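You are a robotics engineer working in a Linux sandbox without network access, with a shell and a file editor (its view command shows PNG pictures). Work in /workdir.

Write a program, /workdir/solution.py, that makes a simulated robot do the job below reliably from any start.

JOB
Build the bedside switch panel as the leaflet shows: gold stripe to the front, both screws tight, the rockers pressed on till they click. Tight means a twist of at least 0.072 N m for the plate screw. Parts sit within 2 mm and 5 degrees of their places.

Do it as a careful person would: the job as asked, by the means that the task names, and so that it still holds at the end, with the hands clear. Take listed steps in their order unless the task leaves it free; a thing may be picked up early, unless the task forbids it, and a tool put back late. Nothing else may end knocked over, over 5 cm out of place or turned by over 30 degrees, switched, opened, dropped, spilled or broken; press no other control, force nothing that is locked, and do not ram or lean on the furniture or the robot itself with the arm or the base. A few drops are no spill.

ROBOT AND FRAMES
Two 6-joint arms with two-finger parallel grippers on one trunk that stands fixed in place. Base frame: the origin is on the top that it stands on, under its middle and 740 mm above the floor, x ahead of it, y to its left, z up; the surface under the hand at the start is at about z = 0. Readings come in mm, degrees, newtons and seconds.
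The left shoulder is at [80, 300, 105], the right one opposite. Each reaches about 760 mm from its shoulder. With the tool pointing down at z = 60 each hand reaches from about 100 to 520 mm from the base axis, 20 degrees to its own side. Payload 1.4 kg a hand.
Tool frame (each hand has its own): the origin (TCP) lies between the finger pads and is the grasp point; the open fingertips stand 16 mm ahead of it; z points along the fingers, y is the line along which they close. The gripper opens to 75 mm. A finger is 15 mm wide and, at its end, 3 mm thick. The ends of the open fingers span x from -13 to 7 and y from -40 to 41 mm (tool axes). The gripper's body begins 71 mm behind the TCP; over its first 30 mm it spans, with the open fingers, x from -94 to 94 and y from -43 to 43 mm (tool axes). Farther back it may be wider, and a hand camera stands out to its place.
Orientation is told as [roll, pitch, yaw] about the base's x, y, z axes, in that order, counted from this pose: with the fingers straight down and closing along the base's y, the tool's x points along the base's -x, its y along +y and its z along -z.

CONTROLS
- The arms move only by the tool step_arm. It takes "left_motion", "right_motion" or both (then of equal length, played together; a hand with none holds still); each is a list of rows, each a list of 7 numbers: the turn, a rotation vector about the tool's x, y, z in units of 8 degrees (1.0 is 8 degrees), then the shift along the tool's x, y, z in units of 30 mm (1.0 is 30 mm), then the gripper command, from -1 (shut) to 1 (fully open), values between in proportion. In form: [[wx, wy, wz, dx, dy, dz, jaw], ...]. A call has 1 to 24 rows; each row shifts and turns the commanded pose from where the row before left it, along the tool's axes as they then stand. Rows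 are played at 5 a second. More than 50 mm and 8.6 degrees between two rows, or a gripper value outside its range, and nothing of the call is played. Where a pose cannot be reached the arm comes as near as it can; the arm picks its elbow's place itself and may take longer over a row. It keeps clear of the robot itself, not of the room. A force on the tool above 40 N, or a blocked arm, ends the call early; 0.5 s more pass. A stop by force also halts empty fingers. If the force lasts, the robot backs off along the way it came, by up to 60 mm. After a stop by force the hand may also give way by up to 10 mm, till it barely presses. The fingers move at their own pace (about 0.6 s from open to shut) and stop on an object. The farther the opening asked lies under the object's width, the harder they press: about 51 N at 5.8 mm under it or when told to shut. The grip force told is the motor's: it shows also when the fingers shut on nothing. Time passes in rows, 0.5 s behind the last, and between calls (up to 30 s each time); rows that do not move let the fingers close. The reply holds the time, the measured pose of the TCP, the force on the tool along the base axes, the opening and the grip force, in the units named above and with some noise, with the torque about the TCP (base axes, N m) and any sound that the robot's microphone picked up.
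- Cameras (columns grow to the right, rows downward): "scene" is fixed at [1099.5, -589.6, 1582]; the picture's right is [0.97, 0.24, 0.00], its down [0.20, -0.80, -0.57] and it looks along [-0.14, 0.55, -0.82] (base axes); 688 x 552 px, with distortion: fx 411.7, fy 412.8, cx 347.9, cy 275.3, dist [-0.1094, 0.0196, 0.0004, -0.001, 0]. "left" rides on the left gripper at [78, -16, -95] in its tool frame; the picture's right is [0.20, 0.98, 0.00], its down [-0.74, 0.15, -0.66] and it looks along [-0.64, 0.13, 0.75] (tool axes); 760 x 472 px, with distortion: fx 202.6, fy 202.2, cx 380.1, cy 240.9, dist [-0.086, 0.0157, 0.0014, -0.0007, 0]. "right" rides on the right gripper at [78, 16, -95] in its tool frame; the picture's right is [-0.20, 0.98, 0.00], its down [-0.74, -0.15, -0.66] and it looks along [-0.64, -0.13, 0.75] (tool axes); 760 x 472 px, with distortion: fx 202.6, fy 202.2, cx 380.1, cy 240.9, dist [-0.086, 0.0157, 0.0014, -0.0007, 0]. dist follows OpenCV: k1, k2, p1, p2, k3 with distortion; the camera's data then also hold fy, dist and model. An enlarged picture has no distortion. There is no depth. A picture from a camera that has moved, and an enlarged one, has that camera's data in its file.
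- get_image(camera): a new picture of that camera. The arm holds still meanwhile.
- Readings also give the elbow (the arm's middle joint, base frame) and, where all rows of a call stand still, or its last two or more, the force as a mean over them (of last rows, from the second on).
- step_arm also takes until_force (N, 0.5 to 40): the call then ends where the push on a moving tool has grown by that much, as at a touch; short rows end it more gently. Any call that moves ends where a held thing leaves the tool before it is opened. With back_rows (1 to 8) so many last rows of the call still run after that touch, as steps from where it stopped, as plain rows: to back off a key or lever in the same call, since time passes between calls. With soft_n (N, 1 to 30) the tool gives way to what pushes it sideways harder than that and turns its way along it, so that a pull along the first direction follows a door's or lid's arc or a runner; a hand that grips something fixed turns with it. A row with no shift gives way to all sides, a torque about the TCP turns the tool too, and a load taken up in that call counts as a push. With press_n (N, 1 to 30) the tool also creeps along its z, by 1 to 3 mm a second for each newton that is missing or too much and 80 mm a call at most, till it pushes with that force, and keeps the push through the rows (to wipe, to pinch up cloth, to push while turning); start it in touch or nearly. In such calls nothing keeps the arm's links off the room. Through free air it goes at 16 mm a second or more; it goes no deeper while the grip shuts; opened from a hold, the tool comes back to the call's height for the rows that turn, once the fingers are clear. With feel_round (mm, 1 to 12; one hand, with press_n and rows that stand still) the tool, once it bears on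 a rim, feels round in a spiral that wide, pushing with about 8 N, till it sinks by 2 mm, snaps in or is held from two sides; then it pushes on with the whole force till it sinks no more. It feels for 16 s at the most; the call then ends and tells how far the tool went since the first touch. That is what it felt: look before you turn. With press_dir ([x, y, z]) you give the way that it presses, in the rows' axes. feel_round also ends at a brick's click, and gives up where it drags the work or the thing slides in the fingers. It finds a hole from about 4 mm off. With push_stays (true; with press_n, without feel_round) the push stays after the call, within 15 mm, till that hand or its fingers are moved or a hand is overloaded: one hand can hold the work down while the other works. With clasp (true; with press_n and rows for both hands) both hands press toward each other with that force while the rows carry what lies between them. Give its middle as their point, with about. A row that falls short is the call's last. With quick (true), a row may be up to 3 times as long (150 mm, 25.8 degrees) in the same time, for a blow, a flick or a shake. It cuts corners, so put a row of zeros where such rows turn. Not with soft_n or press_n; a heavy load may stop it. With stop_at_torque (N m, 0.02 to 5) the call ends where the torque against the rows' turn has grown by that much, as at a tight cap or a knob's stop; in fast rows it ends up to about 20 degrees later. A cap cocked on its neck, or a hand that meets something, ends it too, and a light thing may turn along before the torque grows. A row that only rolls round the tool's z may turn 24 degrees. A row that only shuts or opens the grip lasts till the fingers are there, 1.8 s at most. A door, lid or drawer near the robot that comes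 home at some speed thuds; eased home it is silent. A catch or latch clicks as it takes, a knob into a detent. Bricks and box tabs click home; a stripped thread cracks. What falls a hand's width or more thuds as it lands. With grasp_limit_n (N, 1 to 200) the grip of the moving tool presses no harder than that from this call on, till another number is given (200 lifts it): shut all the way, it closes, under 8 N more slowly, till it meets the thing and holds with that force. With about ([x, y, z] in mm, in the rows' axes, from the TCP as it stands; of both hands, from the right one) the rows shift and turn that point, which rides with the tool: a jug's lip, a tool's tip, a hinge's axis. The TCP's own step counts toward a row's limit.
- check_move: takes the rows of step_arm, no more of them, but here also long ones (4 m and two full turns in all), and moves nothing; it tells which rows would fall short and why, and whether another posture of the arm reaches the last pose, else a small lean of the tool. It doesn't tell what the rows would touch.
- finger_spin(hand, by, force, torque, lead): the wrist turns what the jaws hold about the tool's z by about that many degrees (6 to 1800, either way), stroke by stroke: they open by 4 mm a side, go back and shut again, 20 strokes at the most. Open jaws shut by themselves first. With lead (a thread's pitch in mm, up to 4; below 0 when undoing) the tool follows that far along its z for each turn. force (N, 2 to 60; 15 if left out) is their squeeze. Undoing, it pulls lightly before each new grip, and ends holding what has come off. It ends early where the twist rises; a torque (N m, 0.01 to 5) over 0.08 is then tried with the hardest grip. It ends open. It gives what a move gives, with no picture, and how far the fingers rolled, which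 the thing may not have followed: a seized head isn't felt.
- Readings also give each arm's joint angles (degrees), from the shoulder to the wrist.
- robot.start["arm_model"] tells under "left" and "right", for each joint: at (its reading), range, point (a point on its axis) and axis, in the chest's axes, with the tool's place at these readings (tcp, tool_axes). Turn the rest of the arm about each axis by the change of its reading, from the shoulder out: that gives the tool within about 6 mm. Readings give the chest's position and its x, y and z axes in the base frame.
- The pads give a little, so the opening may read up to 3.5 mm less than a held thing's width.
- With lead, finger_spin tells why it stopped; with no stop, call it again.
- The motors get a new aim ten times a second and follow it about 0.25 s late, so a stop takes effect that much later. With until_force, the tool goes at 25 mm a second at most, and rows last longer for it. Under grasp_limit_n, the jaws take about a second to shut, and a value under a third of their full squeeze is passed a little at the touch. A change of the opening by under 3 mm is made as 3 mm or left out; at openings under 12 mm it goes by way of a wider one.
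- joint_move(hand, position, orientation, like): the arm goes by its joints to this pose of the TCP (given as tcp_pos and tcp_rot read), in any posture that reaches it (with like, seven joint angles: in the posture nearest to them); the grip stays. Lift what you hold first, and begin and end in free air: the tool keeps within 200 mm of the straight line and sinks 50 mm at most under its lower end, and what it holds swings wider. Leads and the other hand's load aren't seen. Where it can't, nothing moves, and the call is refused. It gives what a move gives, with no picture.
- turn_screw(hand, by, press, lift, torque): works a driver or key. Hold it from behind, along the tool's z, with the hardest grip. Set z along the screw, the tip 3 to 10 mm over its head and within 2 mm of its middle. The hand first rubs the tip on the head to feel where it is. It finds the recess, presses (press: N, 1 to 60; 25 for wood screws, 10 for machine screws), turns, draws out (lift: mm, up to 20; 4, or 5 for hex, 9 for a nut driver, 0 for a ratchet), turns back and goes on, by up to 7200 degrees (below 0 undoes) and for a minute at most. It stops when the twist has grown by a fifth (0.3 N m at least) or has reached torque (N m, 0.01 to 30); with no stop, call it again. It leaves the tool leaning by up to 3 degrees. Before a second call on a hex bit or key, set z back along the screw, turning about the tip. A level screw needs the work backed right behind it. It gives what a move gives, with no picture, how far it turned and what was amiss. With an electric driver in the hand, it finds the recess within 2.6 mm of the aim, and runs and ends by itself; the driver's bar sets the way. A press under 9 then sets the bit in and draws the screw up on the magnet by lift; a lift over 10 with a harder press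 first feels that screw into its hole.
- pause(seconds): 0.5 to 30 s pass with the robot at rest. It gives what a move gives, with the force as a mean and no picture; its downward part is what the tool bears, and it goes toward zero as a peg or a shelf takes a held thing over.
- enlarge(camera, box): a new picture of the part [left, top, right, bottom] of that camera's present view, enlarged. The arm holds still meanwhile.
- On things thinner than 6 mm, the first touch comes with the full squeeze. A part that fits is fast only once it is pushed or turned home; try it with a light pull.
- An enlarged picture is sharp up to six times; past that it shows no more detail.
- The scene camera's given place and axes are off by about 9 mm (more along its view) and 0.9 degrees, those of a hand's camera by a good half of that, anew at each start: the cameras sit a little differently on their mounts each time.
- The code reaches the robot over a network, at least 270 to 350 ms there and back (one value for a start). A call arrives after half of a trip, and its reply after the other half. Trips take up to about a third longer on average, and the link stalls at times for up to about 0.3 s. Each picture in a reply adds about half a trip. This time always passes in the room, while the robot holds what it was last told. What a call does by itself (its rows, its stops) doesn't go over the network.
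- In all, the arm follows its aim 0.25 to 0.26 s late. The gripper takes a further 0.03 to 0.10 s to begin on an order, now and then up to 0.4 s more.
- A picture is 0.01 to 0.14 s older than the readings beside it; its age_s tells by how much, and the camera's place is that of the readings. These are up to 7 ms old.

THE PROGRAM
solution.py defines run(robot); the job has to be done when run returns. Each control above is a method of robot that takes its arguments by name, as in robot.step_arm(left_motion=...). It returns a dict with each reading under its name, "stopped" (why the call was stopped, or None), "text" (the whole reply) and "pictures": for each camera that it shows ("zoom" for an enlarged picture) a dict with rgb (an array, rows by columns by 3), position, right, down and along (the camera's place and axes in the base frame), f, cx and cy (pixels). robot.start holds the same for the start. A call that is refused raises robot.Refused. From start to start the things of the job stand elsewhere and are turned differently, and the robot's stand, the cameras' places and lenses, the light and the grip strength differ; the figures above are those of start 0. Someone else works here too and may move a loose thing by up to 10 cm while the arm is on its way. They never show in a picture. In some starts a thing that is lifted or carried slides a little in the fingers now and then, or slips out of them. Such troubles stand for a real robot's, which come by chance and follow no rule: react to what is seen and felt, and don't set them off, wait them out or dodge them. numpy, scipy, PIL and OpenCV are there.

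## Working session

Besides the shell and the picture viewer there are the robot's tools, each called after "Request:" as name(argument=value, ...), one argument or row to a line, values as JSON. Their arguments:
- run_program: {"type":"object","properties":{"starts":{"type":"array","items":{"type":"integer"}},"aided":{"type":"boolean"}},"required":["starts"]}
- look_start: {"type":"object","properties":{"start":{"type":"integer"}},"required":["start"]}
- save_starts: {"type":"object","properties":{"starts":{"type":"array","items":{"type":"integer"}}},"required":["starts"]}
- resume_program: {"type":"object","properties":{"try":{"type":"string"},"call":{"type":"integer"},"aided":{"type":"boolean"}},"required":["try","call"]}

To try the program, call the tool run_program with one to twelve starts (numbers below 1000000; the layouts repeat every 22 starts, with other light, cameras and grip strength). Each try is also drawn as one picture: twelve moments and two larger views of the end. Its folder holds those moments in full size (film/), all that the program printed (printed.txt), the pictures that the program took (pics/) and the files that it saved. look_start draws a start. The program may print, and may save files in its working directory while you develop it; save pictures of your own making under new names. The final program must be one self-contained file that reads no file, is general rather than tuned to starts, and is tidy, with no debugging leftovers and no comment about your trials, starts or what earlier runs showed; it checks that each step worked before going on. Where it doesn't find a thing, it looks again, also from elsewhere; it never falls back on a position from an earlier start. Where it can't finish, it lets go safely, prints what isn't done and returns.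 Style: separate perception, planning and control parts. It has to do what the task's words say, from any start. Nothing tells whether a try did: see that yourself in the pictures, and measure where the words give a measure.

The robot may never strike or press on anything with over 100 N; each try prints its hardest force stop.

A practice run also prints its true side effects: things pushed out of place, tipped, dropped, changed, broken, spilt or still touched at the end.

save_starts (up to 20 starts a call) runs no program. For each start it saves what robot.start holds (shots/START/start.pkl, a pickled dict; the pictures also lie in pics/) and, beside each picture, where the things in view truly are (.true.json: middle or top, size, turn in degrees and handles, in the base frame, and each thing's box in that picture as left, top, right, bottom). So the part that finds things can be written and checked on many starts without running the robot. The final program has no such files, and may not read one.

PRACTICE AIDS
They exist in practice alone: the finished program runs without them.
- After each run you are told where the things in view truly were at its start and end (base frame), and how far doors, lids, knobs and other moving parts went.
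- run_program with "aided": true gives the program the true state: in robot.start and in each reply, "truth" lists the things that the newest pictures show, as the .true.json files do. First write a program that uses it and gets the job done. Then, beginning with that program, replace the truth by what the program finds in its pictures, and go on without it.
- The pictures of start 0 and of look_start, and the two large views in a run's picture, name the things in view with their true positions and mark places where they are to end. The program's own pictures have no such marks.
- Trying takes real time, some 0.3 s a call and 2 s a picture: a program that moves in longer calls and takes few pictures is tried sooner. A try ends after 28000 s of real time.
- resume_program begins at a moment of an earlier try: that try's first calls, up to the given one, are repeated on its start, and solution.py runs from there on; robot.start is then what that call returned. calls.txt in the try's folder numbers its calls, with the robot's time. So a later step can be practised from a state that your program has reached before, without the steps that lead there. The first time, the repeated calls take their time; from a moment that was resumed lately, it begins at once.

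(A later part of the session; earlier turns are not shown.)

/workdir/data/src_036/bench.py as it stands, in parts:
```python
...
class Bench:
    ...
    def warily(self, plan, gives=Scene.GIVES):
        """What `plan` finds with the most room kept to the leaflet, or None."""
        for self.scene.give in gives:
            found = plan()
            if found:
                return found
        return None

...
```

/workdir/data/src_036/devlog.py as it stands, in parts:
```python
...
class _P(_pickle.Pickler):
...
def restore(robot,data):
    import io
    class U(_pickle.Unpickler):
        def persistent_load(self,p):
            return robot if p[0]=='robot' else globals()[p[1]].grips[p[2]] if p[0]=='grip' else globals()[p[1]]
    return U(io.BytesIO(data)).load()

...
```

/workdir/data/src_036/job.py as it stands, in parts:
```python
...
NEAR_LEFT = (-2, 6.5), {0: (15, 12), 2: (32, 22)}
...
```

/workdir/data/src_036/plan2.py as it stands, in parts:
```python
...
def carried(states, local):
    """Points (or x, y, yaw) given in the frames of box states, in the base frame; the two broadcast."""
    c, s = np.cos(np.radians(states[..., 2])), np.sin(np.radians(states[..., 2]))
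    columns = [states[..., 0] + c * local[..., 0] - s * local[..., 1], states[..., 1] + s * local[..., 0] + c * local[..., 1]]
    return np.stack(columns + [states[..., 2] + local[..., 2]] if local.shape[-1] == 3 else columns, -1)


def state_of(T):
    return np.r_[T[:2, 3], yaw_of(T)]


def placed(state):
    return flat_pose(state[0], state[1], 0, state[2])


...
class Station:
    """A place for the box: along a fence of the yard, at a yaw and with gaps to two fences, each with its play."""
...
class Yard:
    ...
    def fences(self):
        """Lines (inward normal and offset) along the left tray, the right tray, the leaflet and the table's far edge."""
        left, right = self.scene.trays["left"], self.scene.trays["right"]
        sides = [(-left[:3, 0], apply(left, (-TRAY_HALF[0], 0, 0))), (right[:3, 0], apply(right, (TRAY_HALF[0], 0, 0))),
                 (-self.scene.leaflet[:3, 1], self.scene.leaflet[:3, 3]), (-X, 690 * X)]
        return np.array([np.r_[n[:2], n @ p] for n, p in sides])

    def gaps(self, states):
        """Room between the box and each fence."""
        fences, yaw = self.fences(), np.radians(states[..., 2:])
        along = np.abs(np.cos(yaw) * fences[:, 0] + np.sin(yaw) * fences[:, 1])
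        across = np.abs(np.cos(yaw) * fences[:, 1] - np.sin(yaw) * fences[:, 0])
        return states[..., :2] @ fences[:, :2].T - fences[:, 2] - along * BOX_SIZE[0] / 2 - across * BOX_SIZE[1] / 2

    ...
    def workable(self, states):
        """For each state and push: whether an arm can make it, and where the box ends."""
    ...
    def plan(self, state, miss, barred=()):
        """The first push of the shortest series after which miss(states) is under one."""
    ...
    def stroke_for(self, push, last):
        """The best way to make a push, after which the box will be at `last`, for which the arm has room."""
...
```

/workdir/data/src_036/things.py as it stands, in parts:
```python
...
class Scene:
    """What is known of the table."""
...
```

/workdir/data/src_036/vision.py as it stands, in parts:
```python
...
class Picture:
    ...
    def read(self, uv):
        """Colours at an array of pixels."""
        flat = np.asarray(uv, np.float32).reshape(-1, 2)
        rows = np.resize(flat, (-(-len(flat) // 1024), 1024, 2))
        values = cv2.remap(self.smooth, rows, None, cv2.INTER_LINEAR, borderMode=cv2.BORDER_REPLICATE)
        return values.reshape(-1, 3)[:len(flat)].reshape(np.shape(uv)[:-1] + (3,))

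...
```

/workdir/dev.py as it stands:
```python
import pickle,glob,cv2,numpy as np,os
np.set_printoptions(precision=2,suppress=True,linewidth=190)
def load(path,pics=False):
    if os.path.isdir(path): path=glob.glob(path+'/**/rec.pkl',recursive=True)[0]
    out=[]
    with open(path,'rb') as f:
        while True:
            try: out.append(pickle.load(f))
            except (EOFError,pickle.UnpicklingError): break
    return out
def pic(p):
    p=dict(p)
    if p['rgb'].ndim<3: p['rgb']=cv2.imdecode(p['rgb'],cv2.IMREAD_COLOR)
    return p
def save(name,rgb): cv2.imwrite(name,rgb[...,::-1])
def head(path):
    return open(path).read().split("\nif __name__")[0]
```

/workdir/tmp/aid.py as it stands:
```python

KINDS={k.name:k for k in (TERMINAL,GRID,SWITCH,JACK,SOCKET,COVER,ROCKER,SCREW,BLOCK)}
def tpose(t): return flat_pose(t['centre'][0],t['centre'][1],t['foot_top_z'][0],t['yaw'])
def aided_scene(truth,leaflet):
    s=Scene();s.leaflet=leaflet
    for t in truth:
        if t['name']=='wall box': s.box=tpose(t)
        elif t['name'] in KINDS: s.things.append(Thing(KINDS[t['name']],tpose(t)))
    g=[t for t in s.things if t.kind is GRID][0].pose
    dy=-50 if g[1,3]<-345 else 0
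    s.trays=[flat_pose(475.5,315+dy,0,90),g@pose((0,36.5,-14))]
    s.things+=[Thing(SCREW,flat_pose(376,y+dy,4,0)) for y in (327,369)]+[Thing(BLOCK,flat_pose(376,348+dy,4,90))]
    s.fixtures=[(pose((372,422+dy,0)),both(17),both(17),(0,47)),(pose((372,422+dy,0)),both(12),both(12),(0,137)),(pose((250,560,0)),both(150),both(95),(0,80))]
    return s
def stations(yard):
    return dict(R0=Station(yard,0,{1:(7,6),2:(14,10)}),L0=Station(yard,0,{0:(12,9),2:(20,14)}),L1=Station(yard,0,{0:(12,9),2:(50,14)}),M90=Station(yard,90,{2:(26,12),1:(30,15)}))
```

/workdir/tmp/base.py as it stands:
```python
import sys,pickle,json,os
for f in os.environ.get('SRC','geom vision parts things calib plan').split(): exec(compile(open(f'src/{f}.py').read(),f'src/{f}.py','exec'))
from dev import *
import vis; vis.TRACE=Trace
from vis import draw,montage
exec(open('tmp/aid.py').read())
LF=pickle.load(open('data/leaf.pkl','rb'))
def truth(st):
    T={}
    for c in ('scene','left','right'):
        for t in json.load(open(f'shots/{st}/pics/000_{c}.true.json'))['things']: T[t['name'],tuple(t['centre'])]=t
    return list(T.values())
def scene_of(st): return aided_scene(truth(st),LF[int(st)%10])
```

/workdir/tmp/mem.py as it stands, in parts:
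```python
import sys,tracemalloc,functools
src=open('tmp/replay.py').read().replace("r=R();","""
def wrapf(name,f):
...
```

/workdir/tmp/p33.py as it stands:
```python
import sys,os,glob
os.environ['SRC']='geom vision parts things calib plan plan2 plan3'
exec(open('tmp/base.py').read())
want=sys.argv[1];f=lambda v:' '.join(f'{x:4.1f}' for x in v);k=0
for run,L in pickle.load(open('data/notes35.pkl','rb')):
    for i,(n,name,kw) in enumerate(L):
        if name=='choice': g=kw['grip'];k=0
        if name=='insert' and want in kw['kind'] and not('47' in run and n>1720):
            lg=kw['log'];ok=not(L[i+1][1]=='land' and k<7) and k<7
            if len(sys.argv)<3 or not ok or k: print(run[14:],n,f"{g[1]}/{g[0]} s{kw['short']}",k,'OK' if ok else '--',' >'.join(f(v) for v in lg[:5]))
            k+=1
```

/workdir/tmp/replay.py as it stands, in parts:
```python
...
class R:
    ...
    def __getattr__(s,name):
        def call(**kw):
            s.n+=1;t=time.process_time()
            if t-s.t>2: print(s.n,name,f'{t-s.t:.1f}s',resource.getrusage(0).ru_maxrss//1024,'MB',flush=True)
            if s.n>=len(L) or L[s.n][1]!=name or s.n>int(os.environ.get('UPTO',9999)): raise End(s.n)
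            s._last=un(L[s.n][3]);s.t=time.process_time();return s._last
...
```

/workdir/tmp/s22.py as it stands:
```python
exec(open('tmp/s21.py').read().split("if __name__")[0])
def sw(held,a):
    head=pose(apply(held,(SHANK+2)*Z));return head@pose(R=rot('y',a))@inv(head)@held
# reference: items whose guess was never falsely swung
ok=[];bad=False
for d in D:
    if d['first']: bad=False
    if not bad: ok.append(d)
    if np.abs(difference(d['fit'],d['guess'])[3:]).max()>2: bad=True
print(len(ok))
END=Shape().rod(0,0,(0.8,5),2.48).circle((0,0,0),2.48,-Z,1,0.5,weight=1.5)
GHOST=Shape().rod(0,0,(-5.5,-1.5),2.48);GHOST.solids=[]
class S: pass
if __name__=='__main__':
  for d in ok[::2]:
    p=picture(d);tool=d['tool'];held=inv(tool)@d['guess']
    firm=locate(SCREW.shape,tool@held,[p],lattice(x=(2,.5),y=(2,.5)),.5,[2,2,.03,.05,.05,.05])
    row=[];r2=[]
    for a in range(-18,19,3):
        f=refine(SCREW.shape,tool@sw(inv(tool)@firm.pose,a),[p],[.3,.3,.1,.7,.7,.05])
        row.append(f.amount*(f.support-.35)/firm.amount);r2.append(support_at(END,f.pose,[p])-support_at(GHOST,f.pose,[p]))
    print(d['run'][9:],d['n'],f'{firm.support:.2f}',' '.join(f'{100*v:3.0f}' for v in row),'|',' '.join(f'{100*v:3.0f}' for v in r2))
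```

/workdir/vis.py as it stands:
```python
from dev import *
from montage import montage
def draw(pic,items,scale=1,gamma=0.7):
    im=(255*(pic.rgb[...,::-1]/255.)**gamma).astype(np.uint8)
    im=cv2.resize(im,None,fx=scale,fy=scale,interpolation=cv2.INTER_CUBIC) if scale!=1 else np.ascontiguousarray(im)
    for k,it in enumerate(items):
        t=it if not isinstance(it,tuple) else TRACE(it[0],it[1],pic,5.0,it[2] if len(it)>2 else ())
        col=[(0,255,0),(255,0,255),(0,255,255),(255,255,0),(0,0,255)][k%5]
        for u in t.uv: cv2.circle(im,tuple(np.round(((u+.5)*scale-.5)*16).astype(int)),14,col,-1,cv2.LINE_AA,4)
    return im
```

View /workdir/tmp/m1.png

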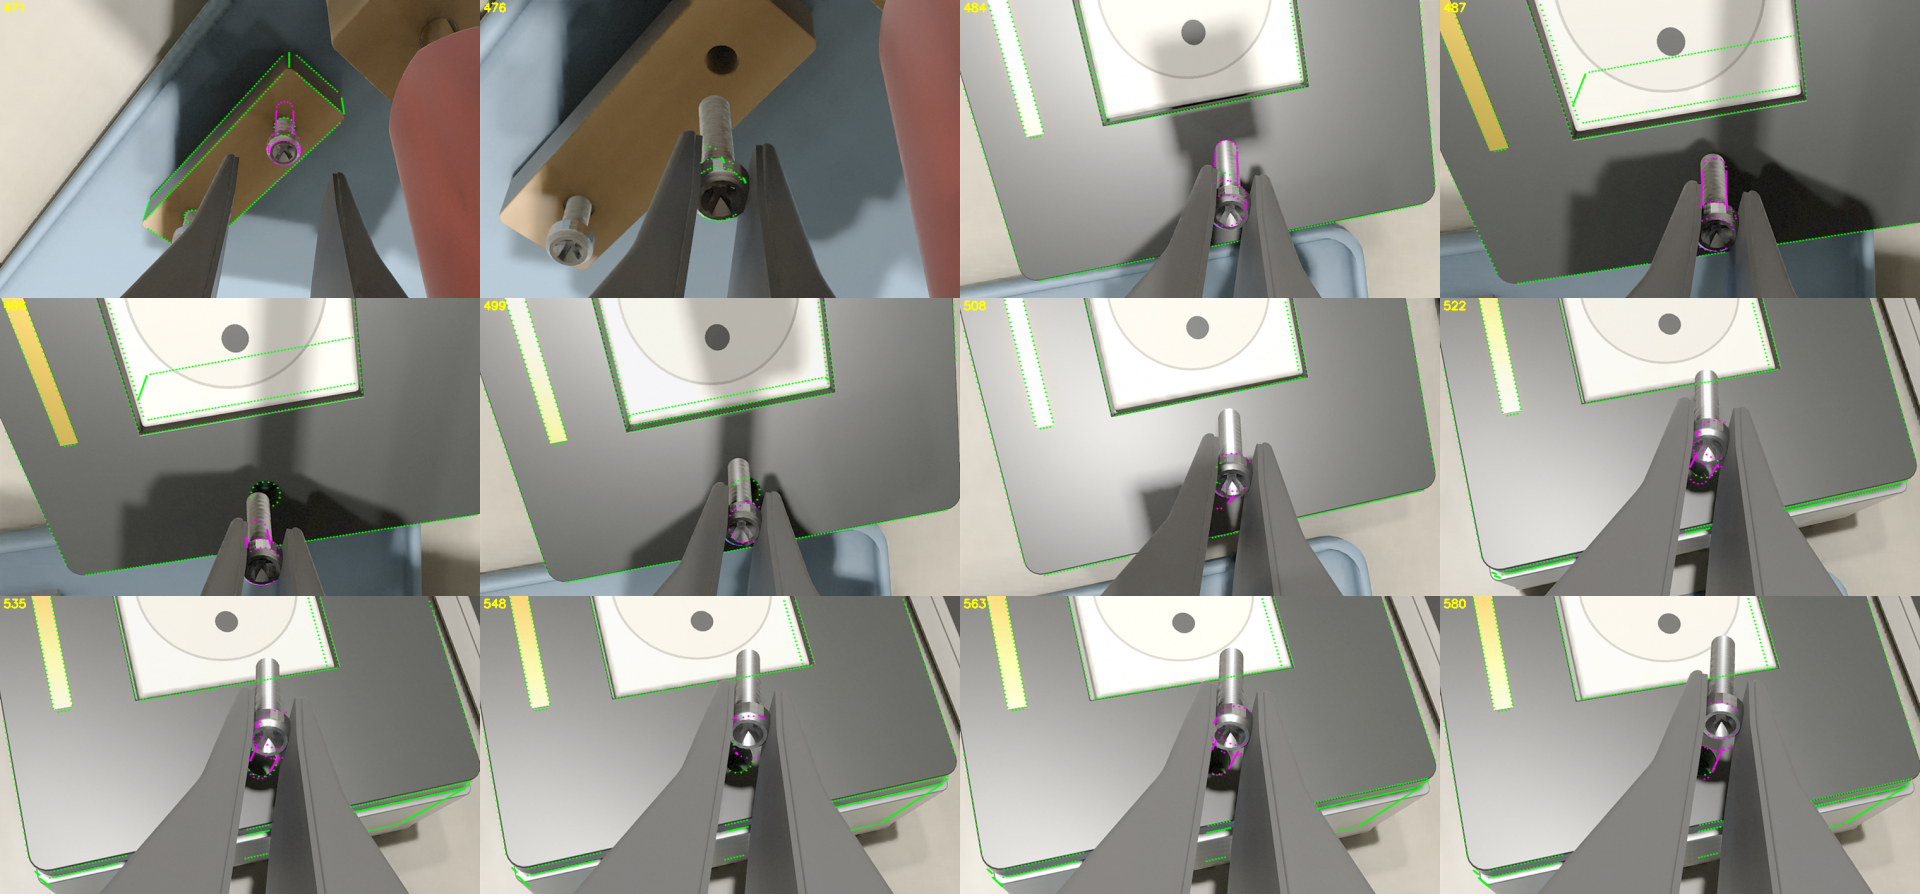

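```bash
cd /workdir && sed -i 's/notes35/notes36/' tmp/p3[1-5].py && ./py tmp/p33.py screw | grep -v "^78" | cut -c1-170; cat tmp/s20.py tmp/s23.py
```

```text
72 499 10/0 s0 0 OK -0.4  1.3 21.4 >-0.3  0.0 16.6 >-1.4  0.2 11.1 > 0.3  0.9  4.3
72 714 10/0 s0 1 OK  0.6  1.0 22.4 > 0.5  0.4 16.7 > 0.3  0.6  4.5
73 506 5/0 s0 0 OK  1.8 -0.0 24.1 > 0.8  0.0 17.5 > 0.6  0.6  5.6
73 695 5/0 s-1 1 --  0.6  0.4 23.2 > 0.8  0.2 21.9 > 0.9  1.0 -1.4 > 1.6  1.2 20.7
73 706 5/0 s0 2 OK -1.0  0.2 22.5 >-1.0  1.0 14.7 >-2.0  0.7 10.3 > 0.6 -0.5  3.5
79 566 10/0 s0 0 OK -1.5  0.5 20.4 >-1.7  0.7 15.3 >-0.8  0.2 11.4 > 1.1  0.0  5.0
79 814 10/0 s0 1 OK  1.6 -1.5 24.1 >-0.6 -0.4 17.2 > 0.1  0.2 10.8 >-0.8  1.5  3.6
80 507 10/0 s0 0 OK -1.3 -0.2 23.0 > 1.2  0.6 16.5 >-0.3  0.5  4.0
80 704 10/0 s0 1 OK -0.2 -0.8 21.6 > 0.9  1.3 14.8 > 0.5  1.0  4.9
81 530 15/0 s-1 0 -- -1.5  1.6 21.9 >-0.5  1.6 21.9 > 0.1  0.9 -1.4 >-1.4  2.3 20.7
81 535 15/0 s-1 1 --  0.8  2.7 21.6 > 2.4  1.5 20.7 > 0.1  0.3 -0.5 > 1.9  2.2 20.2
81 540 15/0 s0 2 OK -0.3  0.4 21.4 > 0.5  1.0 15.3 >-1.0  1.0  2.8
81 847 15/0 s0 3 OK  0.1  0.5 23.6 > 0.3  0.7 15.0 >-1.3 -1.4  2.7
82 475 0/0 s0 0 OK  0.2  0.4 20.4 >-1.1 -0.8 15.7 >-1.9 -0.1  4.7
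82 757 0/0 s0 1 OK  0.4 -0.3 23.0 >-0.2  0.4 14.8 >-1.3  1.0  4.2
84 523 10/0 s0 0 OK  0.1  0.9 23.1 > 0.7  0.7 17.4 >-0.7  0.3  3.8
84 738 10/0 s0 1 OK -0.2 -0.2 24.0 > 0.9  1.2 17.4 >-1.0  2.2  4.0
86 500 5/0 s0 0 OK -1.2 -0.4 21.9 > 0.2  0.1 15.1 >-1.4  1.3  4.8
87 490 0/0 s0 0 OK -0.6  0.7 23.7 > 0.2  0.5 17.0 >-0.4  0.1  5.1
87 728 0/0 s0 1 OK -1.7  0.4 23.0 >-0.7  0.1 16.0 >-0.8 -0.4 12.1 >-0.6 -0.3 12.2 > 1.7 -1.0  5.5
import sys,os,glob
os.environ['SRC']='geom vision parts things calib'
exec(open('tmp/base.py').read())
D=[]
for run in sorted(glob.glob('runs/03[4-9]_*')):
    L=load(run);P={x[0]:x for x in L if x[3].get('pictures')};items=[]
    for n,name,kw,r,_ in L:
        if name=='note:screwpick': items=[]
        if name=='note:held' and kw['kind']=='screw':
            d=dict(run=run[5:],n=n,pic=list(P[n][3]['pictures'].values())[0],first=not items,good=None,**kw);items.append(d);D.append(d)
        if name=='note:insert' and kw['kind']=='screw' and kw['short']==0: items[-1]['good']=True
pickle.dump(D,open('data/heldscrews.pkl','wb'));print(len(D),sum(d['first'] for d in D),sum(bool(d['good']) for d in D))
exec(open("tmp/s22.py").read().split("\nif __name__")[0])
import time
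ims=[];out={a:[] for a in (0,-12,-5,5,12)};t0=time.time()
for d in ok:
    p=picture(d);tool=d['tool'];held=inv(tool)@d['guess'];s=S();s.pictures=[p]
    f0=spot_held_screw(s,tool,held);v=twist(inv(held)@inv(tool)@f0.pose);w=(inv(tool)@f0.pose-held)[:3,3]
    if d['first'] or len(ims)<0: ims.append(crop(d,[(f0.pose,(0,255,0))]))
    sg=np.linalg.norm(v[3:])
    if sg>1.5: print(d['run'][9:],d['n'],w.round(1),sg.round(1),round(f0.support,2))
    for a in (-12,-5,5,12):
        f=spot_held_screw(s,tool,sw(inv(tool)@f0.pose,a));out[a].append(np.linalg.norm((f.pose-f0.pose)[:3,3]))
for a in (-12,-5,5,12): print(a,np.percentile(out[a],[50,80,90,100]).round(1))
print((time.time()-t0)/len(ok)/5);sheet(ims,10)
```

```bash
cd /workdir && ./py tmp/a1.py 036_start86 660 700 | cut -c1-260; ./py tmp/a1.py 036_start86 0 660 find,drag,slide,push,spin | cut -c1-260; cat tmp/p31.py
```

```text
661 stroke turned=168.99 turns=6.80 tip=(1.0 0.7 0.7) lag=-1.66 torque=17.00 grip=51.70 width=7.30
665 seat screw 0.3 -0.0 0.1 -0.1 -0.1 -0.1 | 0.78 308
665 check screw -0.4 0.5 -0.9 -0.0 -0.0 0.0 | 0.60 22
669 box  2.7 4.6 -0.8 -0.6 0.2 0.3 | 0.70 572
681 find what=tray fit=(475.0 313.8 -0.4 89.4) support=0.60
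681 stock sci(374,421,0) scl(375,351,89) swr(486,366,88) swr(470,256,-2) swr(486,314,89) swr(485,212,90) swr(487,418,89)
681 find what=leaflet fit=(295.0 -18.8 0.2 88.2) support=0.53
684 box  -0.2 -0.6 -0.9 -0.6 0.1 -0.2 | 0.70 563
696 find what=tray fit=(474.6 313.6 -0.4 89.4) support=0.59
696 stock sci(373,421,2) scl(374,351,89) swr(486,366,88) swr(469,256,-2) swr(486,313,89) swr(484,212,90) swr(487,418,88)
696 find what=leaflet fit=(294.0 -18.7 0.2 88.1) support=0.49
699 box  -0.5 -0.1 -0.2 -0.5 0.3 -0.1 | 0.69 566
12 find what=box fit=(479.4 -20.5 20.4 -45.4) support=0.75
12 find what=leaflet fit=(299.2 5.3 -0.3 89.0) support=0.53
12 find what=tray fit=(475.1 312.8 -0.3 89.0) support=0.61
12 find what=leaflet fit=(298.2 1.5 -0.1 87.9) support=0.52
25 find what=box fit=(497.1 -22.1 -10.4 -45.4) support=0.70
25 find what=leaflet fit=(306.8 1.6 0.1 89.9) support=0.55
25 find what=tray fit=(470.0 -340.8 -0.3 85.4) support=0.71
25 find what=leaflet fit=(305.9 0.2 -0.1 89.6) support=0.71
40 slide width=2.80 felt=1.36 shift=(0.2 23.8 0.0) made=(13.5 -0.2 20.2 0.0 0.1 -0.2) before=(305.9 0.2 0.0 89.6)
52 find what=tray fit=(469.6 -340.6 -0.4 85.5) support=0.69
52 find what=leaflet fit=(304.6 24.8 -0.2 89.6) support=0.67
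58 drag before=(479.3 -12.9 0.0 -46.2) after=(458.8 -139.6 0.0 -5.4) goal=(455.6 -139.4 -4.5) side=right width=3.80 count=(16, 16) give=-2
119 drag before=(459.9 -135.3 0.0 -6.0) after=(457.8 21.1 0.0 -3.2) goal=(460.1 19.9 -2.8) side=right width=3.80 count=(15, 23) give=-2
132 slide width=2.80 felt=0.03 shift=(0.7 -44.1 0.0) made=(21.4 0.5 37.9 0.3 -0.2 0.3) before=(296.9 26.1 0.0 87.9)
144 find what=tray fit=(475.1 312.6 -0.3 89.0) support=0.61
144 find what=leaflet fit=(294.0 -17.5 0.1 87.5) support=0.48
150 drag before=(460.8 17.0 0.0 -4.8) after=(457.2 106.5 0.0 -2.5) goal=(455.4 108.4 -1.0) side=left width=3.80 count=(10, 10) give=-2
402 drag before=(457.4 104.7 0.0 -2.3) after=(394.6 -0.5 0.0 72.7) goal=(399.5 -3.1 71.2) side=left width=3.80 count=(19, 23) give=-2
415 slide width=2.80 felt=0.00 shift=(5.6 42.5 0.0) made=(20.9 4.0 36.9 -0.0 0.3 -0.4) before=(301.7 -18.9 0.0 89.3)
427 find what=tray fit=(470.4 -341.0 -0.2 85.7) support=0.67
427 find what=leaflet fit=(302.1 24.1 -0.1 89.7) support=0.65
433 drag before=(394.4 1.2 0.0 72.5) after=(381.0 -28.0 0.0 90.3) goal=(380.3 -25.5 89.7) side=right width=3.80 count=(7, 7) give=-2
468 slide width=2.80 felt=0.14 shift=(3.3 -43.4 0.0) made=(21.1 -1.4 38.7 -0.0 0.1 0.3) before=(294.4 25.5 0.0 87.9)
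480 find what=tray fit=(474.9 313.4 -0.5 89.3) support=0.61
480 find what=leaflet fit=(294.1 -19.8 0.2 88.1) support=0.51
480 spin lean=10 first=30 sweep=170 give=-5
import sys,os,glob
os.environ['SRC']='geom vision parts things calib plan plan2 plan3'
exec(open('tmp/base.py').read())
P=Pushes()
for run,L in pickle.load(open('data/notes36.pkl','rb')):
    rows=[]
    for i,(n,name,kw) in enumerate(L):
        if name=='push':
            b=[k for m,nm,k in L[i+1:i+6] if nm=='box' and k['support']>.55][0]['fit']
            rel=state_of(inv(kw['before'])@kw['after']);j=np.argmin(np.abs(P.result-rel).sum(1))
            act=state_of(inv(kw['before'])@b)
            p0=P.point[j];nn=P.normal[j]
            tp=(carried(rel,p0)-p0)@nn;ta=(carried(act,p0)-p0)@nn
            rows.append(f"{n}{kw['side'][0]}({p0[0]:.0f},{p0[1]:.0f}){P.length[j]:.0f}:{ta-tp:+.0f}/{act[2]-rel[2]:+.0f}")
            last=state_of(b)
    print(run[9:],len(rows),' '.join(rows[:14]),last.round() if rows else '')
```

```bash
cd /workdir && cat > tmp/ck.py <<'E'
"""ck.py RUN N : replay to call N and pickle the job"""
import sys,os
N=sys.argv.pop(2);os.environ['UPTO']=N
exec(open('tmp/replay.py').read().replace("if t-s.t>2","if t-s.t>8"))
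Rec=R
with open(f'data/ck_{sys.argv[1]}_{N}.pkl','wb') as f: _P(f).dump((job,))
E
(time ./py tmp/ck.py 036_start86 683) 2>&1 | tail -20 & (cd /workdir; ./py tmp/a1.py 036_start79 1005 1440 choice,insert,msg,press,box,push | cut -c1-250; ./py tmp/p31.py | cut -c1-420); wait
```

```text
1010 step_arm heard: snap
1010 press force=21 snapped=True read=(-1.0 -0.7 23.7)
1011 insert 0.0 -3.1 2.1 10.6 > -2.2 1.8 6.2 > -0.4 -0.6 3.1 > 0.8 0.6 0.6 > -0.1 1.7 2.4 > 0.9 2.5 -0.4
1014 choice switch rocker 0.0 5.0 [0. 0.] 0.0 None False -5
1033 insert 0.0 -2.6 2.2 11.6 > -1.6 2.0 5.8 > 1.6 -1.4 4.7 > 0.7 0.7 0.9 > 1.8 1.3 5.5
1041 insert 0.0 -1.9 0.3 10.5 > -1.7 1.2 4.8 > 0.8 -0.4 3.2 > 1.0 -0.5 1.4 > 0.4 0.3 4.1
1051 insert 0.0 -1.2 -0.4 9.0 > -2.1 0.3 3.9 > -2.8 1.5 3.8 > -2.6 2.2 3.9 > -2.3 1.7 4.0 > -2.5 0.8 7.4
1060 insert 0.0 -1.8 -1.3 8.6 > -1.8 -0.5 3.6 > -1.4 0.2 3.2 > 1.2 1.5 2.8 > 1.2 0.6 0.8 > 2.9 0.4 6.5
1073 insert 0.0 -1.7 -0.4 10.9 > -3.9 1.6 3.4 > -2.0 -0.9 3.5 > -2.0 -1.0 3.3 > -1.9 -0.9 3.4 > -2.2 -0.5 3.2 > -2.3 0.2 6.5
1084 step_arm heard: snap
1084 press force=15 snapped=True read=(-2.0 -0.1 16.1)
1085 insert 0.0 -3.1 1.6 8.5 > -1.2 4.2 5.3 > 1.2 -0.0 2.9 > 0.8 -0.0 1.4 > -0.5 0.4 2.8 > -0.1 0.1 0.5
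1088 choice switch rocker 0.0 0.0 [0. 0.] 0.0 None False -5
1112 insert 0.0 -2.9 0.7 6.7 > -2.6 1.2 6.0 > 2.6 -2.6 5.8 > 3.5 -2.2 4.1 > 3.4 -1.9 5.2
1121 insert 0.0 -2.7 0.9 11.6 > -1.2 1.4 6.8 > 2.4 -3.7 6.1 > 2.9 -3.6 4.4 > 2.7 -3.3 6.6
1130 insert 0.0 -1.6 -1.1 11.3 > -1.7 -0.5 5.1 > -0.0 1.3 3.8 > 1.0 0.5 1.8 > 1.4 0.3 4.1
1139 insert 0.0 -0.7 -1.1 11.2 > -1.0 -0.7 5.2 > 1.4 6.2 6.1 > 1.3 2.8 4.3 > 1.2 4.2 5.0
1150 insert 0.0 -2.0 0.7 8.4 > -2.3 1.2 5.9 > 3.0 -4.0 5.9 > 2.9 -3.1 4.1 > 2.2 -3.6 6.2
1161 insert 0.0 -2.9 1.3 11.4 > -2.8 0.8 6.3 > 2.8 -3.9 6.2 > 2.8 -2.8 4.4 > 2.7 -3.7 8.5
1172 insert 0.0 -1.4 -0.7 11.2 > -0.7 -0.7 10.6 > 1.6 7.6 11.6 > 1.1 0.8 1.7 > 0.6 0.5 3.2
1185 insert 0.0 -0.9 -0.9 8.7 > -1.4 0.0 5.8 > 2.7 5.5 6.5 > 2.0 1.3 4.3 > 1.2 2.2 4.7
1201 box  1.5 -0.8 1.2 -0.1 -0.3 0.2 | 0.73 525
1201 choice switch rocker 0.0 10.0 [0. 0.] 0.0 None False -5
1228 insert 0.0 -2.5 1.6 8.7 > -0.9 2.4 8.1 > -0.1 -1.6 4.8 > -1.0 -1.2 3.4 > -1.0 0.1 7.0
1239 insert 0.0 -0.6 -0.1 11.3 > -2.2 0.8 7.7 > 0.9 -3.5 4.7 > 0.4 -4.7 3.5 > -2.0 -1.8 5.0
1254 insert 0.0 -1.7 -1.5 9.7 > -1.7 -1.2 7.9 > -3.6 7.8 5.1 > -2.7 3.0 3.7 > -3.4 4.5 6.6
1265 insert 0.0 -2.8 -0.9 9.7 > -2.2 -0.2 7.7 > -2.8 8.4 5.3 > -2.5 6.2 4.1 > -3.8 5.7 6.9
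1277 insert 0.0 -2.5 1.1 8.9 > -1.7 1.0 6.3 > -3.3 -0.3 3.3 > 4.5 -12.3 7.1 > 2.0 -5.5 3.5 > 1.0 -4.9 5.7
1289 insert 0.0 -2.2 0.3 8.3 > -2.6 2.0 4.7 > -0.8 0.4 3.8 > 3.9 -13.6 7.0 > 2.1 -4.8 3.6 > 1.7 -3.3 5.7
1302 insert 0.0 -1.8 -2.5 10.5 > -2.2 -0.7 6.0 > -7.2 2.4 3.9 > -6.4 2.6 4.1 > 0.9 13.6 7.0 > -0.1 6.9 4.0 > -1.3 7.4 4.6
1319 insert 0.0 -4.0 -1.2 6.8 > -3.2 0.1 5.8 > -6.0 0.6 3.8 > -3.8 2.2 4.2 > 2.5 12.2 7.3 > 0.4 5.1 4.0 > -0.4 6.5 7.6
1335 box  0.0 -0.3 0.6 0.1 -0.2 0.0 | 0.74 532
1343 push before=(467.0 92.5 0.0 -3.3) after=(476.1 91.8 0.0 -4.6) side=left length=10.00 give=-5 felt=None friction=5.42
1346 box  -8.8 1.7 0.1 0.1 -0.2 1.5 | 0.73 537
1346 choice switch rocker 0.0 0.0 [0. 0.] 0.0 None False -5
1370 insert 0.0 -1.8 1.3 10.0 > -2.2 0.5 7.3 > 2.8 -5.6 4.9 > 3.0 -5.4 3.3 > 2.0 -6.5 4.6
1383 insert 0.0 -1.4 1.0 11.6 > -3.9 1.0 5.2 > 1.5 -3.9 4.7 > 2.3 -3.4 3.4 > 1.9 -4.0 7.1
1392 insert 0.0 -3.1 0.2 11.5 > -1.7 -1.4 8.3 > 3.2 6.2 4.7 > 1.4 2.1 2.7 > 1.3 0.8 7.0
1400 insert 0.0 -1.8 -1.4 11.1 > -1.7 -1.9 5.5 > 0.6 0.8 1.7 > 0.4 0.7 0.8 > -0.5 -0.1 4.8
1412 insert 0.0 0.0 1.1 11.4 > -2.9 1.6 4.9 > 1.4 -0.7 4.2 > 1.1 0.0 1.0 > 0.6 -0.4 4.5
1427 step_arm heard: snap
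1427 press force=21 snapped=True read=(-2.0 1.1 22.8)
1428 insert 0.0 -2.0 0.4 11.8 > -3.3 1.0 4.5 > -0.2 -1.7 3.8 > 1.0 0.2 0.8 > 0.1 -0.4 1.6 > 0.8 0.6 -0.2
1431 choice switch rocker 0.0 0.0 [0. 0.] 0.0 None False -5
start72 5 656l(35,52)92:+35/-14 666r(-85,-52)60:-1/-0 675r(-134,36)37:+9/-3 684r(-85,-52)75:-1/+1 691r(-85,-52)28:+1/-0 [466.  99.   2.]
start73 5 638l(58,52)37:+15/-6 646l(116,52)135:+5/-1 657r(-134,36)48:+21/-1 666r(-35,-52)60:+27/-7 675r(-116,-52)28:-3/+1 [480.  61.   5.]
start74 0  
start77 0  
start78 1 879r(-116,52)10:-3/-1 [387.  28.  91.]
start79 11 699l(35,52)75:+35/-11 710r(-134,36)15:-15/+2 719r(-134,36)48:-5/+1 729l(35,52)28:+3/-2 738r(-58,-52)48:+0/-0 748r(-58,-52)60:-3/+1 759l(-134,-36)10:-10/-2 767l(-35,52)75:+11/+5 777r(-85,-52)75:-1/+0 785r(-85,-52)75:+3/-1 1343l(-134,36)10:-10/+1 [467.  94.  -3.]
start80 4 654l(35,52)135:+8/-1 665r(-134,36)37:-1/-0 674r(-85,-52)75:+3/-1 682r(-85,-52)112:+4/-1 [467. 106.  -3.]
start81 19 651l(0,52)75:+2/+5 659l(116,52)112:+11/-2 668r(-58,-52)37:+4/-3 679l(0,52)48:-7/-14 689r(-85,-52)92:-1/-1 699l(-58,52)112:+6/+2 710r(0,-52)21:-7/-1 719r(0,-52)10:-9/+0 729r(-58,-52)75:-1/-0 739l(-58,52)75:+3/+1 748l(-116,52)10:+2/+1 759r(0,-52)15:-13/-1 768r(0,-52)10:-10/-0 777r(0,-52)15:-15/+0 [489. 103.   1.]
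start82 7 677l(116,52)112:+2/-0 689r(-134,36)92:+3/+0 698l(35,52)37:+16/-5 705l(-58,52)21:+0/+1 715r(0,-52)21:+25/-8 723r(-116,-52)60:+1/-0 732r(-85,-52)75:-0/+0 [466.  99.   1.]
start84 6 670l(58,52)92:+4/-1 677l(35,52)48:+15/-5 687r(-134,36)28:+9/+0 695r(-58,-52)75:-1/-0 705r(-116,-52)92:-3/+0 715r(-85,-52)10:-3/+1 [476.  88.  -5.]
start86 0  
start87 6 654r(-134,36)28:-0/+1 664l(35,52)112:+2/-0 675r(-134,36)75:+3/-0 684l(85,52)10:+12/-2 694r(-58,-52)92:+0/+0 702r(-116,-52)75:+1/-0 [482. 103.  -2.]
base 160 MB
13 step_arm 13.8s 468 MB
26 step_arm 8.2s 490 MB
27 joint_move 10.0s 490 MB
53 step_arm 14.5s 490 MB
te85 gr111 145 step_arm 14.4s 490 MB
sw181 sw221 sw259 sw293 sw335 te357 so392 428 step_arm 13.3s 490 MB
co460 481 step_arm 13.8s 490 MB
sc667 669 screw: the box can't be brought to where it is needed
end 684 490 MB

real	2m13.772s
user	2m32.179s
sys	0m1.094s
```

```bash
cd /workdir && cat > tmp/ckload.py <<'E'
import sys,os
os.environ['SRC']='geom vision parts things calib find plan plan2 plan3 arm bench survey build screw job devlog'
exec(open('tmp/base.py').read())
class Dummy:
    n=0
    def note(s,*a,**k): pass
def job_at(name): return restore(Dummy(),open(f'data/ck_{name}.pkl','rb').read())[0]
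E
cat > tmp/g15.py <<'E'
exec(open('tmp/ckload.py').read())
b=job_at('036_start86_683');sc=b.scene;y=b.yard;P=y.pushes;st=state_of(sc.box);S=Station(y,*NEAR_LEFT)
print(st,y.gaps(st),S.state,y.fences())
able,res=y.workable(st[None]);print(able.sum())
import collections
d=collections.defaultdict(list)
for k in np.flatnonzero(able[0]): d[tuple(P.point[k].round())].append(int(P.length[k]))
for k,v in d.items(): print(k,v)
barred=[]
for i in range(70):
    t=time.time();k=y.plan(st,S.miss,barred)
    if k is None: print('none');break
    last=placed(carried(st,P.result[k]));ok=b.warily(lambda:y.stroke_for(k,last),Scene.GIVES[:3])
    print(P.point[k],P.length[k],bool(ok),f'{time.time()-t:.1f}')
    if ok: break
    barred+=list(np.flatnonzero((P.point==P.point[k]).all(1)&(P.length>=P.length[k])))
for k in (0,1):
    print('\n'.join(''.join('#' if np.isfinite(y.tilts[k,i,j,0]) else '.' for j in range(35))[::-1]+f' {290+15*i}' for i in range(0,24,2)))
E
./py tmp/g15.py; cat tmp/y4.py; ./py tmp/y4.py 036_start79 1026 1036 left | cut -c1-200
```

```text
[383.59 -20.28  91.02] [ 59.11  34.49  29.59 251.53] [466.13 101.71  -2.65] [[  -0.01   -1.   -179.14]
 [   0.07    1.   -164.78]
 [   1.     -0.03  295.48]
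 [  -1.     -0.   -690.  ]]
158
(np.float64(-116.0), np.float64(-52.0)) [10, 15, 21, 28]
(np.float64(85.0), np.float64(-52.0)) [10, 15, 21]
(np.float64(116.0), np.float64(-52.0)) [10, 15, 21]
(np.float64(-116.0), np.float64(52.0)) [10, 15, 21, 28, 37, 48, 60, 75, 92, 112, 135]
(np.float64(-85.0), np.float64(52.0)) [10, 15, 21, 28, 37, 48, 60, 75, 92, 112, 135]
(np.float64(-58.0), np.float64(52.0)) [10, 15, 21, 28, 37, 48, 60, 75, 92, 112, 135]
(np.float64(-35.0), np.float64(52.0)) [10, 15, 21, 28, 37, 48, 60, 75, 92, 112, 135]
(np.float64(0.0), np.float64(52.0)) [10, 15, 21, 28, 37, 48, 60, 75, 92, 112, 135]
(np.float64(35.0), np.float64(52.0)) [10, 15, 21, 28, 37, 48, 60, 75, 92, 112]
(np.float64(58.0), np.float64(52.0)) [10, 15, 21, 28, 37, 48, 60, 75, 92, 112]
(np.float64(85.0), np.float64(52.0)) [10, 15, 21, 28, 37, 48, 60, 75, 92, 112, 135]
(np.float64(116.0), np.float64(52.0)) [10, 15, 21, 28, 37, 48, 60, 75, 92, 112, 135]
(np.float64(-134.0), np.float64(-36.0)) [10, 15, 21, 28, 37, 48]
(np.float64(-134.0), np.float64(-18.0)) [10, 15, 21, 28, 37, 48]
(np.float64(-134.0), np.float64(0.0)) [10, 15, 21, 28, 37, 48]
(np.float64(-134.0), np.float64(18.0)) [10, 15, 21, 28, 37, 48]
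(np.float64(-134.0), np.float64(36.0)) [10, 15, 21, 28, 37, 48]
(np.float64(134.0), np.float64(-36.0)) [10, 15, 21, 28, 37]
(np.float64(134.0), np.float64(-18.0)) [10, 15, 21, 28]
(np.float64(134.0), np.float64(0.0)) [10, 15, 21, 28]
(np.float64(134.0), np.float64(18.0)) [10, 15, 21, 28]
(np.float64(134.0), np.float64(36.0)) [10, 15, 21, 28]
none
####..............##............... 290
######################............. 320
#######################............ 350
#######################............ 380
#######################............ 410
######################............. 440
######################............. 470
######################............. 500
######################............. 530
######################............. 560
#####################.............. 590
###################................ 620
...................################ 290
.................################## 320
...............#################### 350
...............#################### 380
................################### 410
..................################# 440
..................################# 470
...................################ 500
...................################ 530
...................################ 560
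...................################ 590
...................################ 620
import sys,os,glob,collections
os.environ['SRC']='geom vision parts things calib plan plan2 plan3'
exec(open('tmp/base.py').read())
for n,name,kw,r,w in load('runs/'+sys.argv[1]):
    if int(sys.argv[2])<=n<=int(sys.argv[3]):
        if 'left_tcp_pos' in r:
            s=sys.argv[4];m=kw.get(s+'_motion',[])
            print(n,name,len(m),round(r['time_s'],1),r[s+'_tcp_pos'],r[s+'_tcp_rot'],r[s+'_width'],r[s+'_wrist_force'],r[s+'_joint angles'])
        elif name=='note:held': print('   held',twist(inv(kw['tool'])@kw['guess']).round(1),(inv(kw['tool'])@kw['fit'])[:3,3].round(1),(inv(kw['tool'])@kw['guess'])[:3,3].round(1))
1026 step_arm 3 2474.8 [423.9, 97.4, 97.3] [-7.8, -11.1, -0.3] 43.2 [-0.4, 0.0, 0.7] [25.6, 28.8, 0.0, 74.2, 63.7, 87.7, 24.9]
1027 step_arm 4 2476.5 [423.1, 97.6, 86.7] [-7.7, -10.9, -0.3] 43.2 [0.1, -0.6, 1.2] [25.7, 28.9, 0.0, 76.5, 61.5, 87.7, 24.9]
   held [   0.6    0.3   19.    -0.  -175.1   -0. ] [ 0.6  0.3 19. ] [ 0.6  0.3 19. ]
1029 step_arm 4 2479.2 [424.0, 97.1, 81.1] [-7.7, -11.1, -0.3] 43.2 [-0.7, -0.4, 0.4] [25.7, 29.0, 0.0, 77.6, 60.1, 87.7, 24.9]
1030 step_arm 3 2480.7 [423.2, 97.5, 80.2] [-7.6, -10.7, -0.2] 43.2 [-0.6, 1.2, 0.1] [25.6, 29.1, 0.0, 77.6, 60.3, 87.7, 25.0]
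1031 step_arm 6 2482.8 [427.0, 94.4, 80.0] [-8.3, -11.5, 0.1] 43.2 [-2.3, 2.0, 3.5] [25.7, 29.3, 0.0, 77.6, 59.3, 87.4, 25.3]
1032 step_arm 18 2487.3 [428.2, 94.0, 76.5] [-2.0, -3.7, -0.6] 43.2 [-3.8, 2.6, 1.0] [26.5, 40.5, 0.0, 60.3, 75.1, 89.8, 25.9]
1033 step_arm 2 2488.6 [429.3, 94.7, 81.4] [-2.2, -3.9, -0.4] 43.2 [-4.2, 2.5, -1.5] [26.4, 40.4, 0.0, 59.2, 75.9, 89.7, 25.9]
1034 step_arm 8 2491.0 [424.0, 97.9, 95.3] [-7.3, -10.6, -0.3] 43.2 [4.7, -2.5, 1.3] [25.7, 29.4, 0.0, 73.7, 64.1, 87.9, 24.9]
1035 step_arm 4 2492.7 [424.8, 97.2, 86.8] [-7.5, -10.9, -0.3] 43.2 [3.2, -2.4, 1.0] [25.7, 29.3, 0.0, 75.9, 61.8, 87.9, 24.9]
   held [   0.6    0.3   19.    -0.  -175.1   -0. ] [ 0.6  0.3 19. ] [ 0.6  0.3 19. ]
```

```bash
cd /workdir && (./py tmp/ck.py 036_start79 1033 > tmp/ck79.log 2>&1 &) ; cat > tmp/g16.py <<'E'
exec(open('tmp/ckload.py').read())
b=job_at('036_start86_683');sc=b.scene;y=b.yard;P=y.pushes;st=state_of(sc.box);S=Station(y,*NEAR_LEFT)
def miss(s):
    m=S.miss(s);i=m.argmin();print('   ',len(s),m[i].round(2),s[i].round(),end=';');return m
for dy in (0,10,20,30,40):
    t=time.time();k=y.plan(st+(0,dy,0),miss);print('\n',dy,k is not None and (P.point[k],P.length[k]),f'{time.time()-t:.1f}')
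E
./py tmp/g16.py | cut -c1-700
```

```text
    158 9.06 [462. -43.  56.];    11807 6.73 [530.  33.  41.];    154157 2.15 [466.  82.  11.];    132857 0.96 [475.  88.   4.];    152085 0.75 [470.  91.   2.];    139697 0.75 [478.  95.   2.];    128987 0.96 [454.  77.  -9.];    117847 0.81 [471.  82.  -8.];    124361 0.76 [473.  81.  -7.];    133783 0.99 [459.  78.  -9.];    133451 0.92 [479.  78.  -9.];    121397 1.11 [477.  73. -10.];    129991 1.95 [495.  53. -15.];    128496 2.73 [496.  33. -20.];
 0 False 3.0
    154 8.7 [489. -44.  54.];    11915 4.65 [451.   1.  28.];    154040 1.91 [501.  86.  10.];    144637 0.86 [483.  88.   3.];    145765 0.62 [480.  95.   1.];
 10 (array([85. , 52.5]), np.float64(135.0)) 0.6
    151 8.7 [489. -34.  54.];    11371 4.65 [451.  11.  28.];    153606 2.1 [485.  81.  11.];    147271 0.84 [464.  88.   3.];    145706 0.67 [483.  95.   1.];
 20 (array([58. , 52.5]), np.float64(135.0)) 0.7
    148 8.7 [489. -24.  54.];    10781 4.65 [451.  21.  28.];    152623 2.35 [476.  81.  13.];    149003 0.88 [450.  89.   3.];    144258 0.77 [484.  97.   2.];    137146 0.73 [478.  92.   2.];    119872 0.93 [463.  87.   3.];    117041 0.95 [479.  79.  -9.];    120269 0.93 [480.  79.  -9.];    124403 1.13 [495.  76.  -9.];    130884 2.48 [452.  41. -19.];    133914 2.71 [478.  32. -20.];    133999 2.71 [489.  34. -20.];    127626 2.93 [444.  30. -20.];
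 30 False 2.4
    133 8.7 [489. -14.  54.];    9111 4.65 [451.  31.  28.];    152709 2.11 [459.  57.  10.];    149457 0.89 [456.  87.   3.];    144503 0.72 [482.  94.   2.];    135553 0.85 [478.  89.   3.];    118390 0.95 [456.  77.  -9.];    117986 1.03 [471.  75.  -9.];    121648 1.32 [442.  76. -10.];    123680 1.67 [509.  99.   8.];    132401 2.45 [457.  41. -17.];    134281 2.71 [477.  34. -19.];    133996 2.76 [494.  34. -21.];    128716 3.02 [485.  36. -16.];
 40 False 3.0
```

```bash
cd /workdir && ls && wc -l src/*.py && ls data | head -80 && free -m
```

```text
data
dev.py
ed.py
lint.py
mk.sh
mkx.sh
montage.py
pics
py
runs
shots
show.py
solution.py
src
start0
tmp
vis.py
   277 src/arm.py
   151 src/bench.py
   244 src/build.py
   183 src/calib.py
    42 src/devlog.py
   115 src/find.py
   179 src/geom.py
    93 src/job.py
   152 src/parts.py
   105 src/plan.py
   231 src/plan2.py
   119 src/plan3.py
   220 src/screw.py
   184 src/survey.py
   190 src/things.py
   340 src/vision.py
  2825 total
block.pkl
c008_1.pkl
c008_3.pkl
c008_7.pkl
cal30.pkl
cal9_0.pkl
cal9_1.pkl
cal9_2.pkl
cal9_3.pkl
cal9_4.pkl
cal9_5.pkl
cal9_6.pkl
cal9_7.pkl
cal9_8.pkl
cal9_9.pkl
ck_036_start79_1033.pkl
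ck_036_start86_683.pkl
heldscrews.pkl
lags.pkl
leaf.pkl
notes35.pkl
notes36.pkl
q35.pkl
screwchecks.pkl
src_035
src_036
               total        used        free      shared  buff/cache   available
Mem:            3984         290        3766          13         103        3694
Swap:              0           0           0
```

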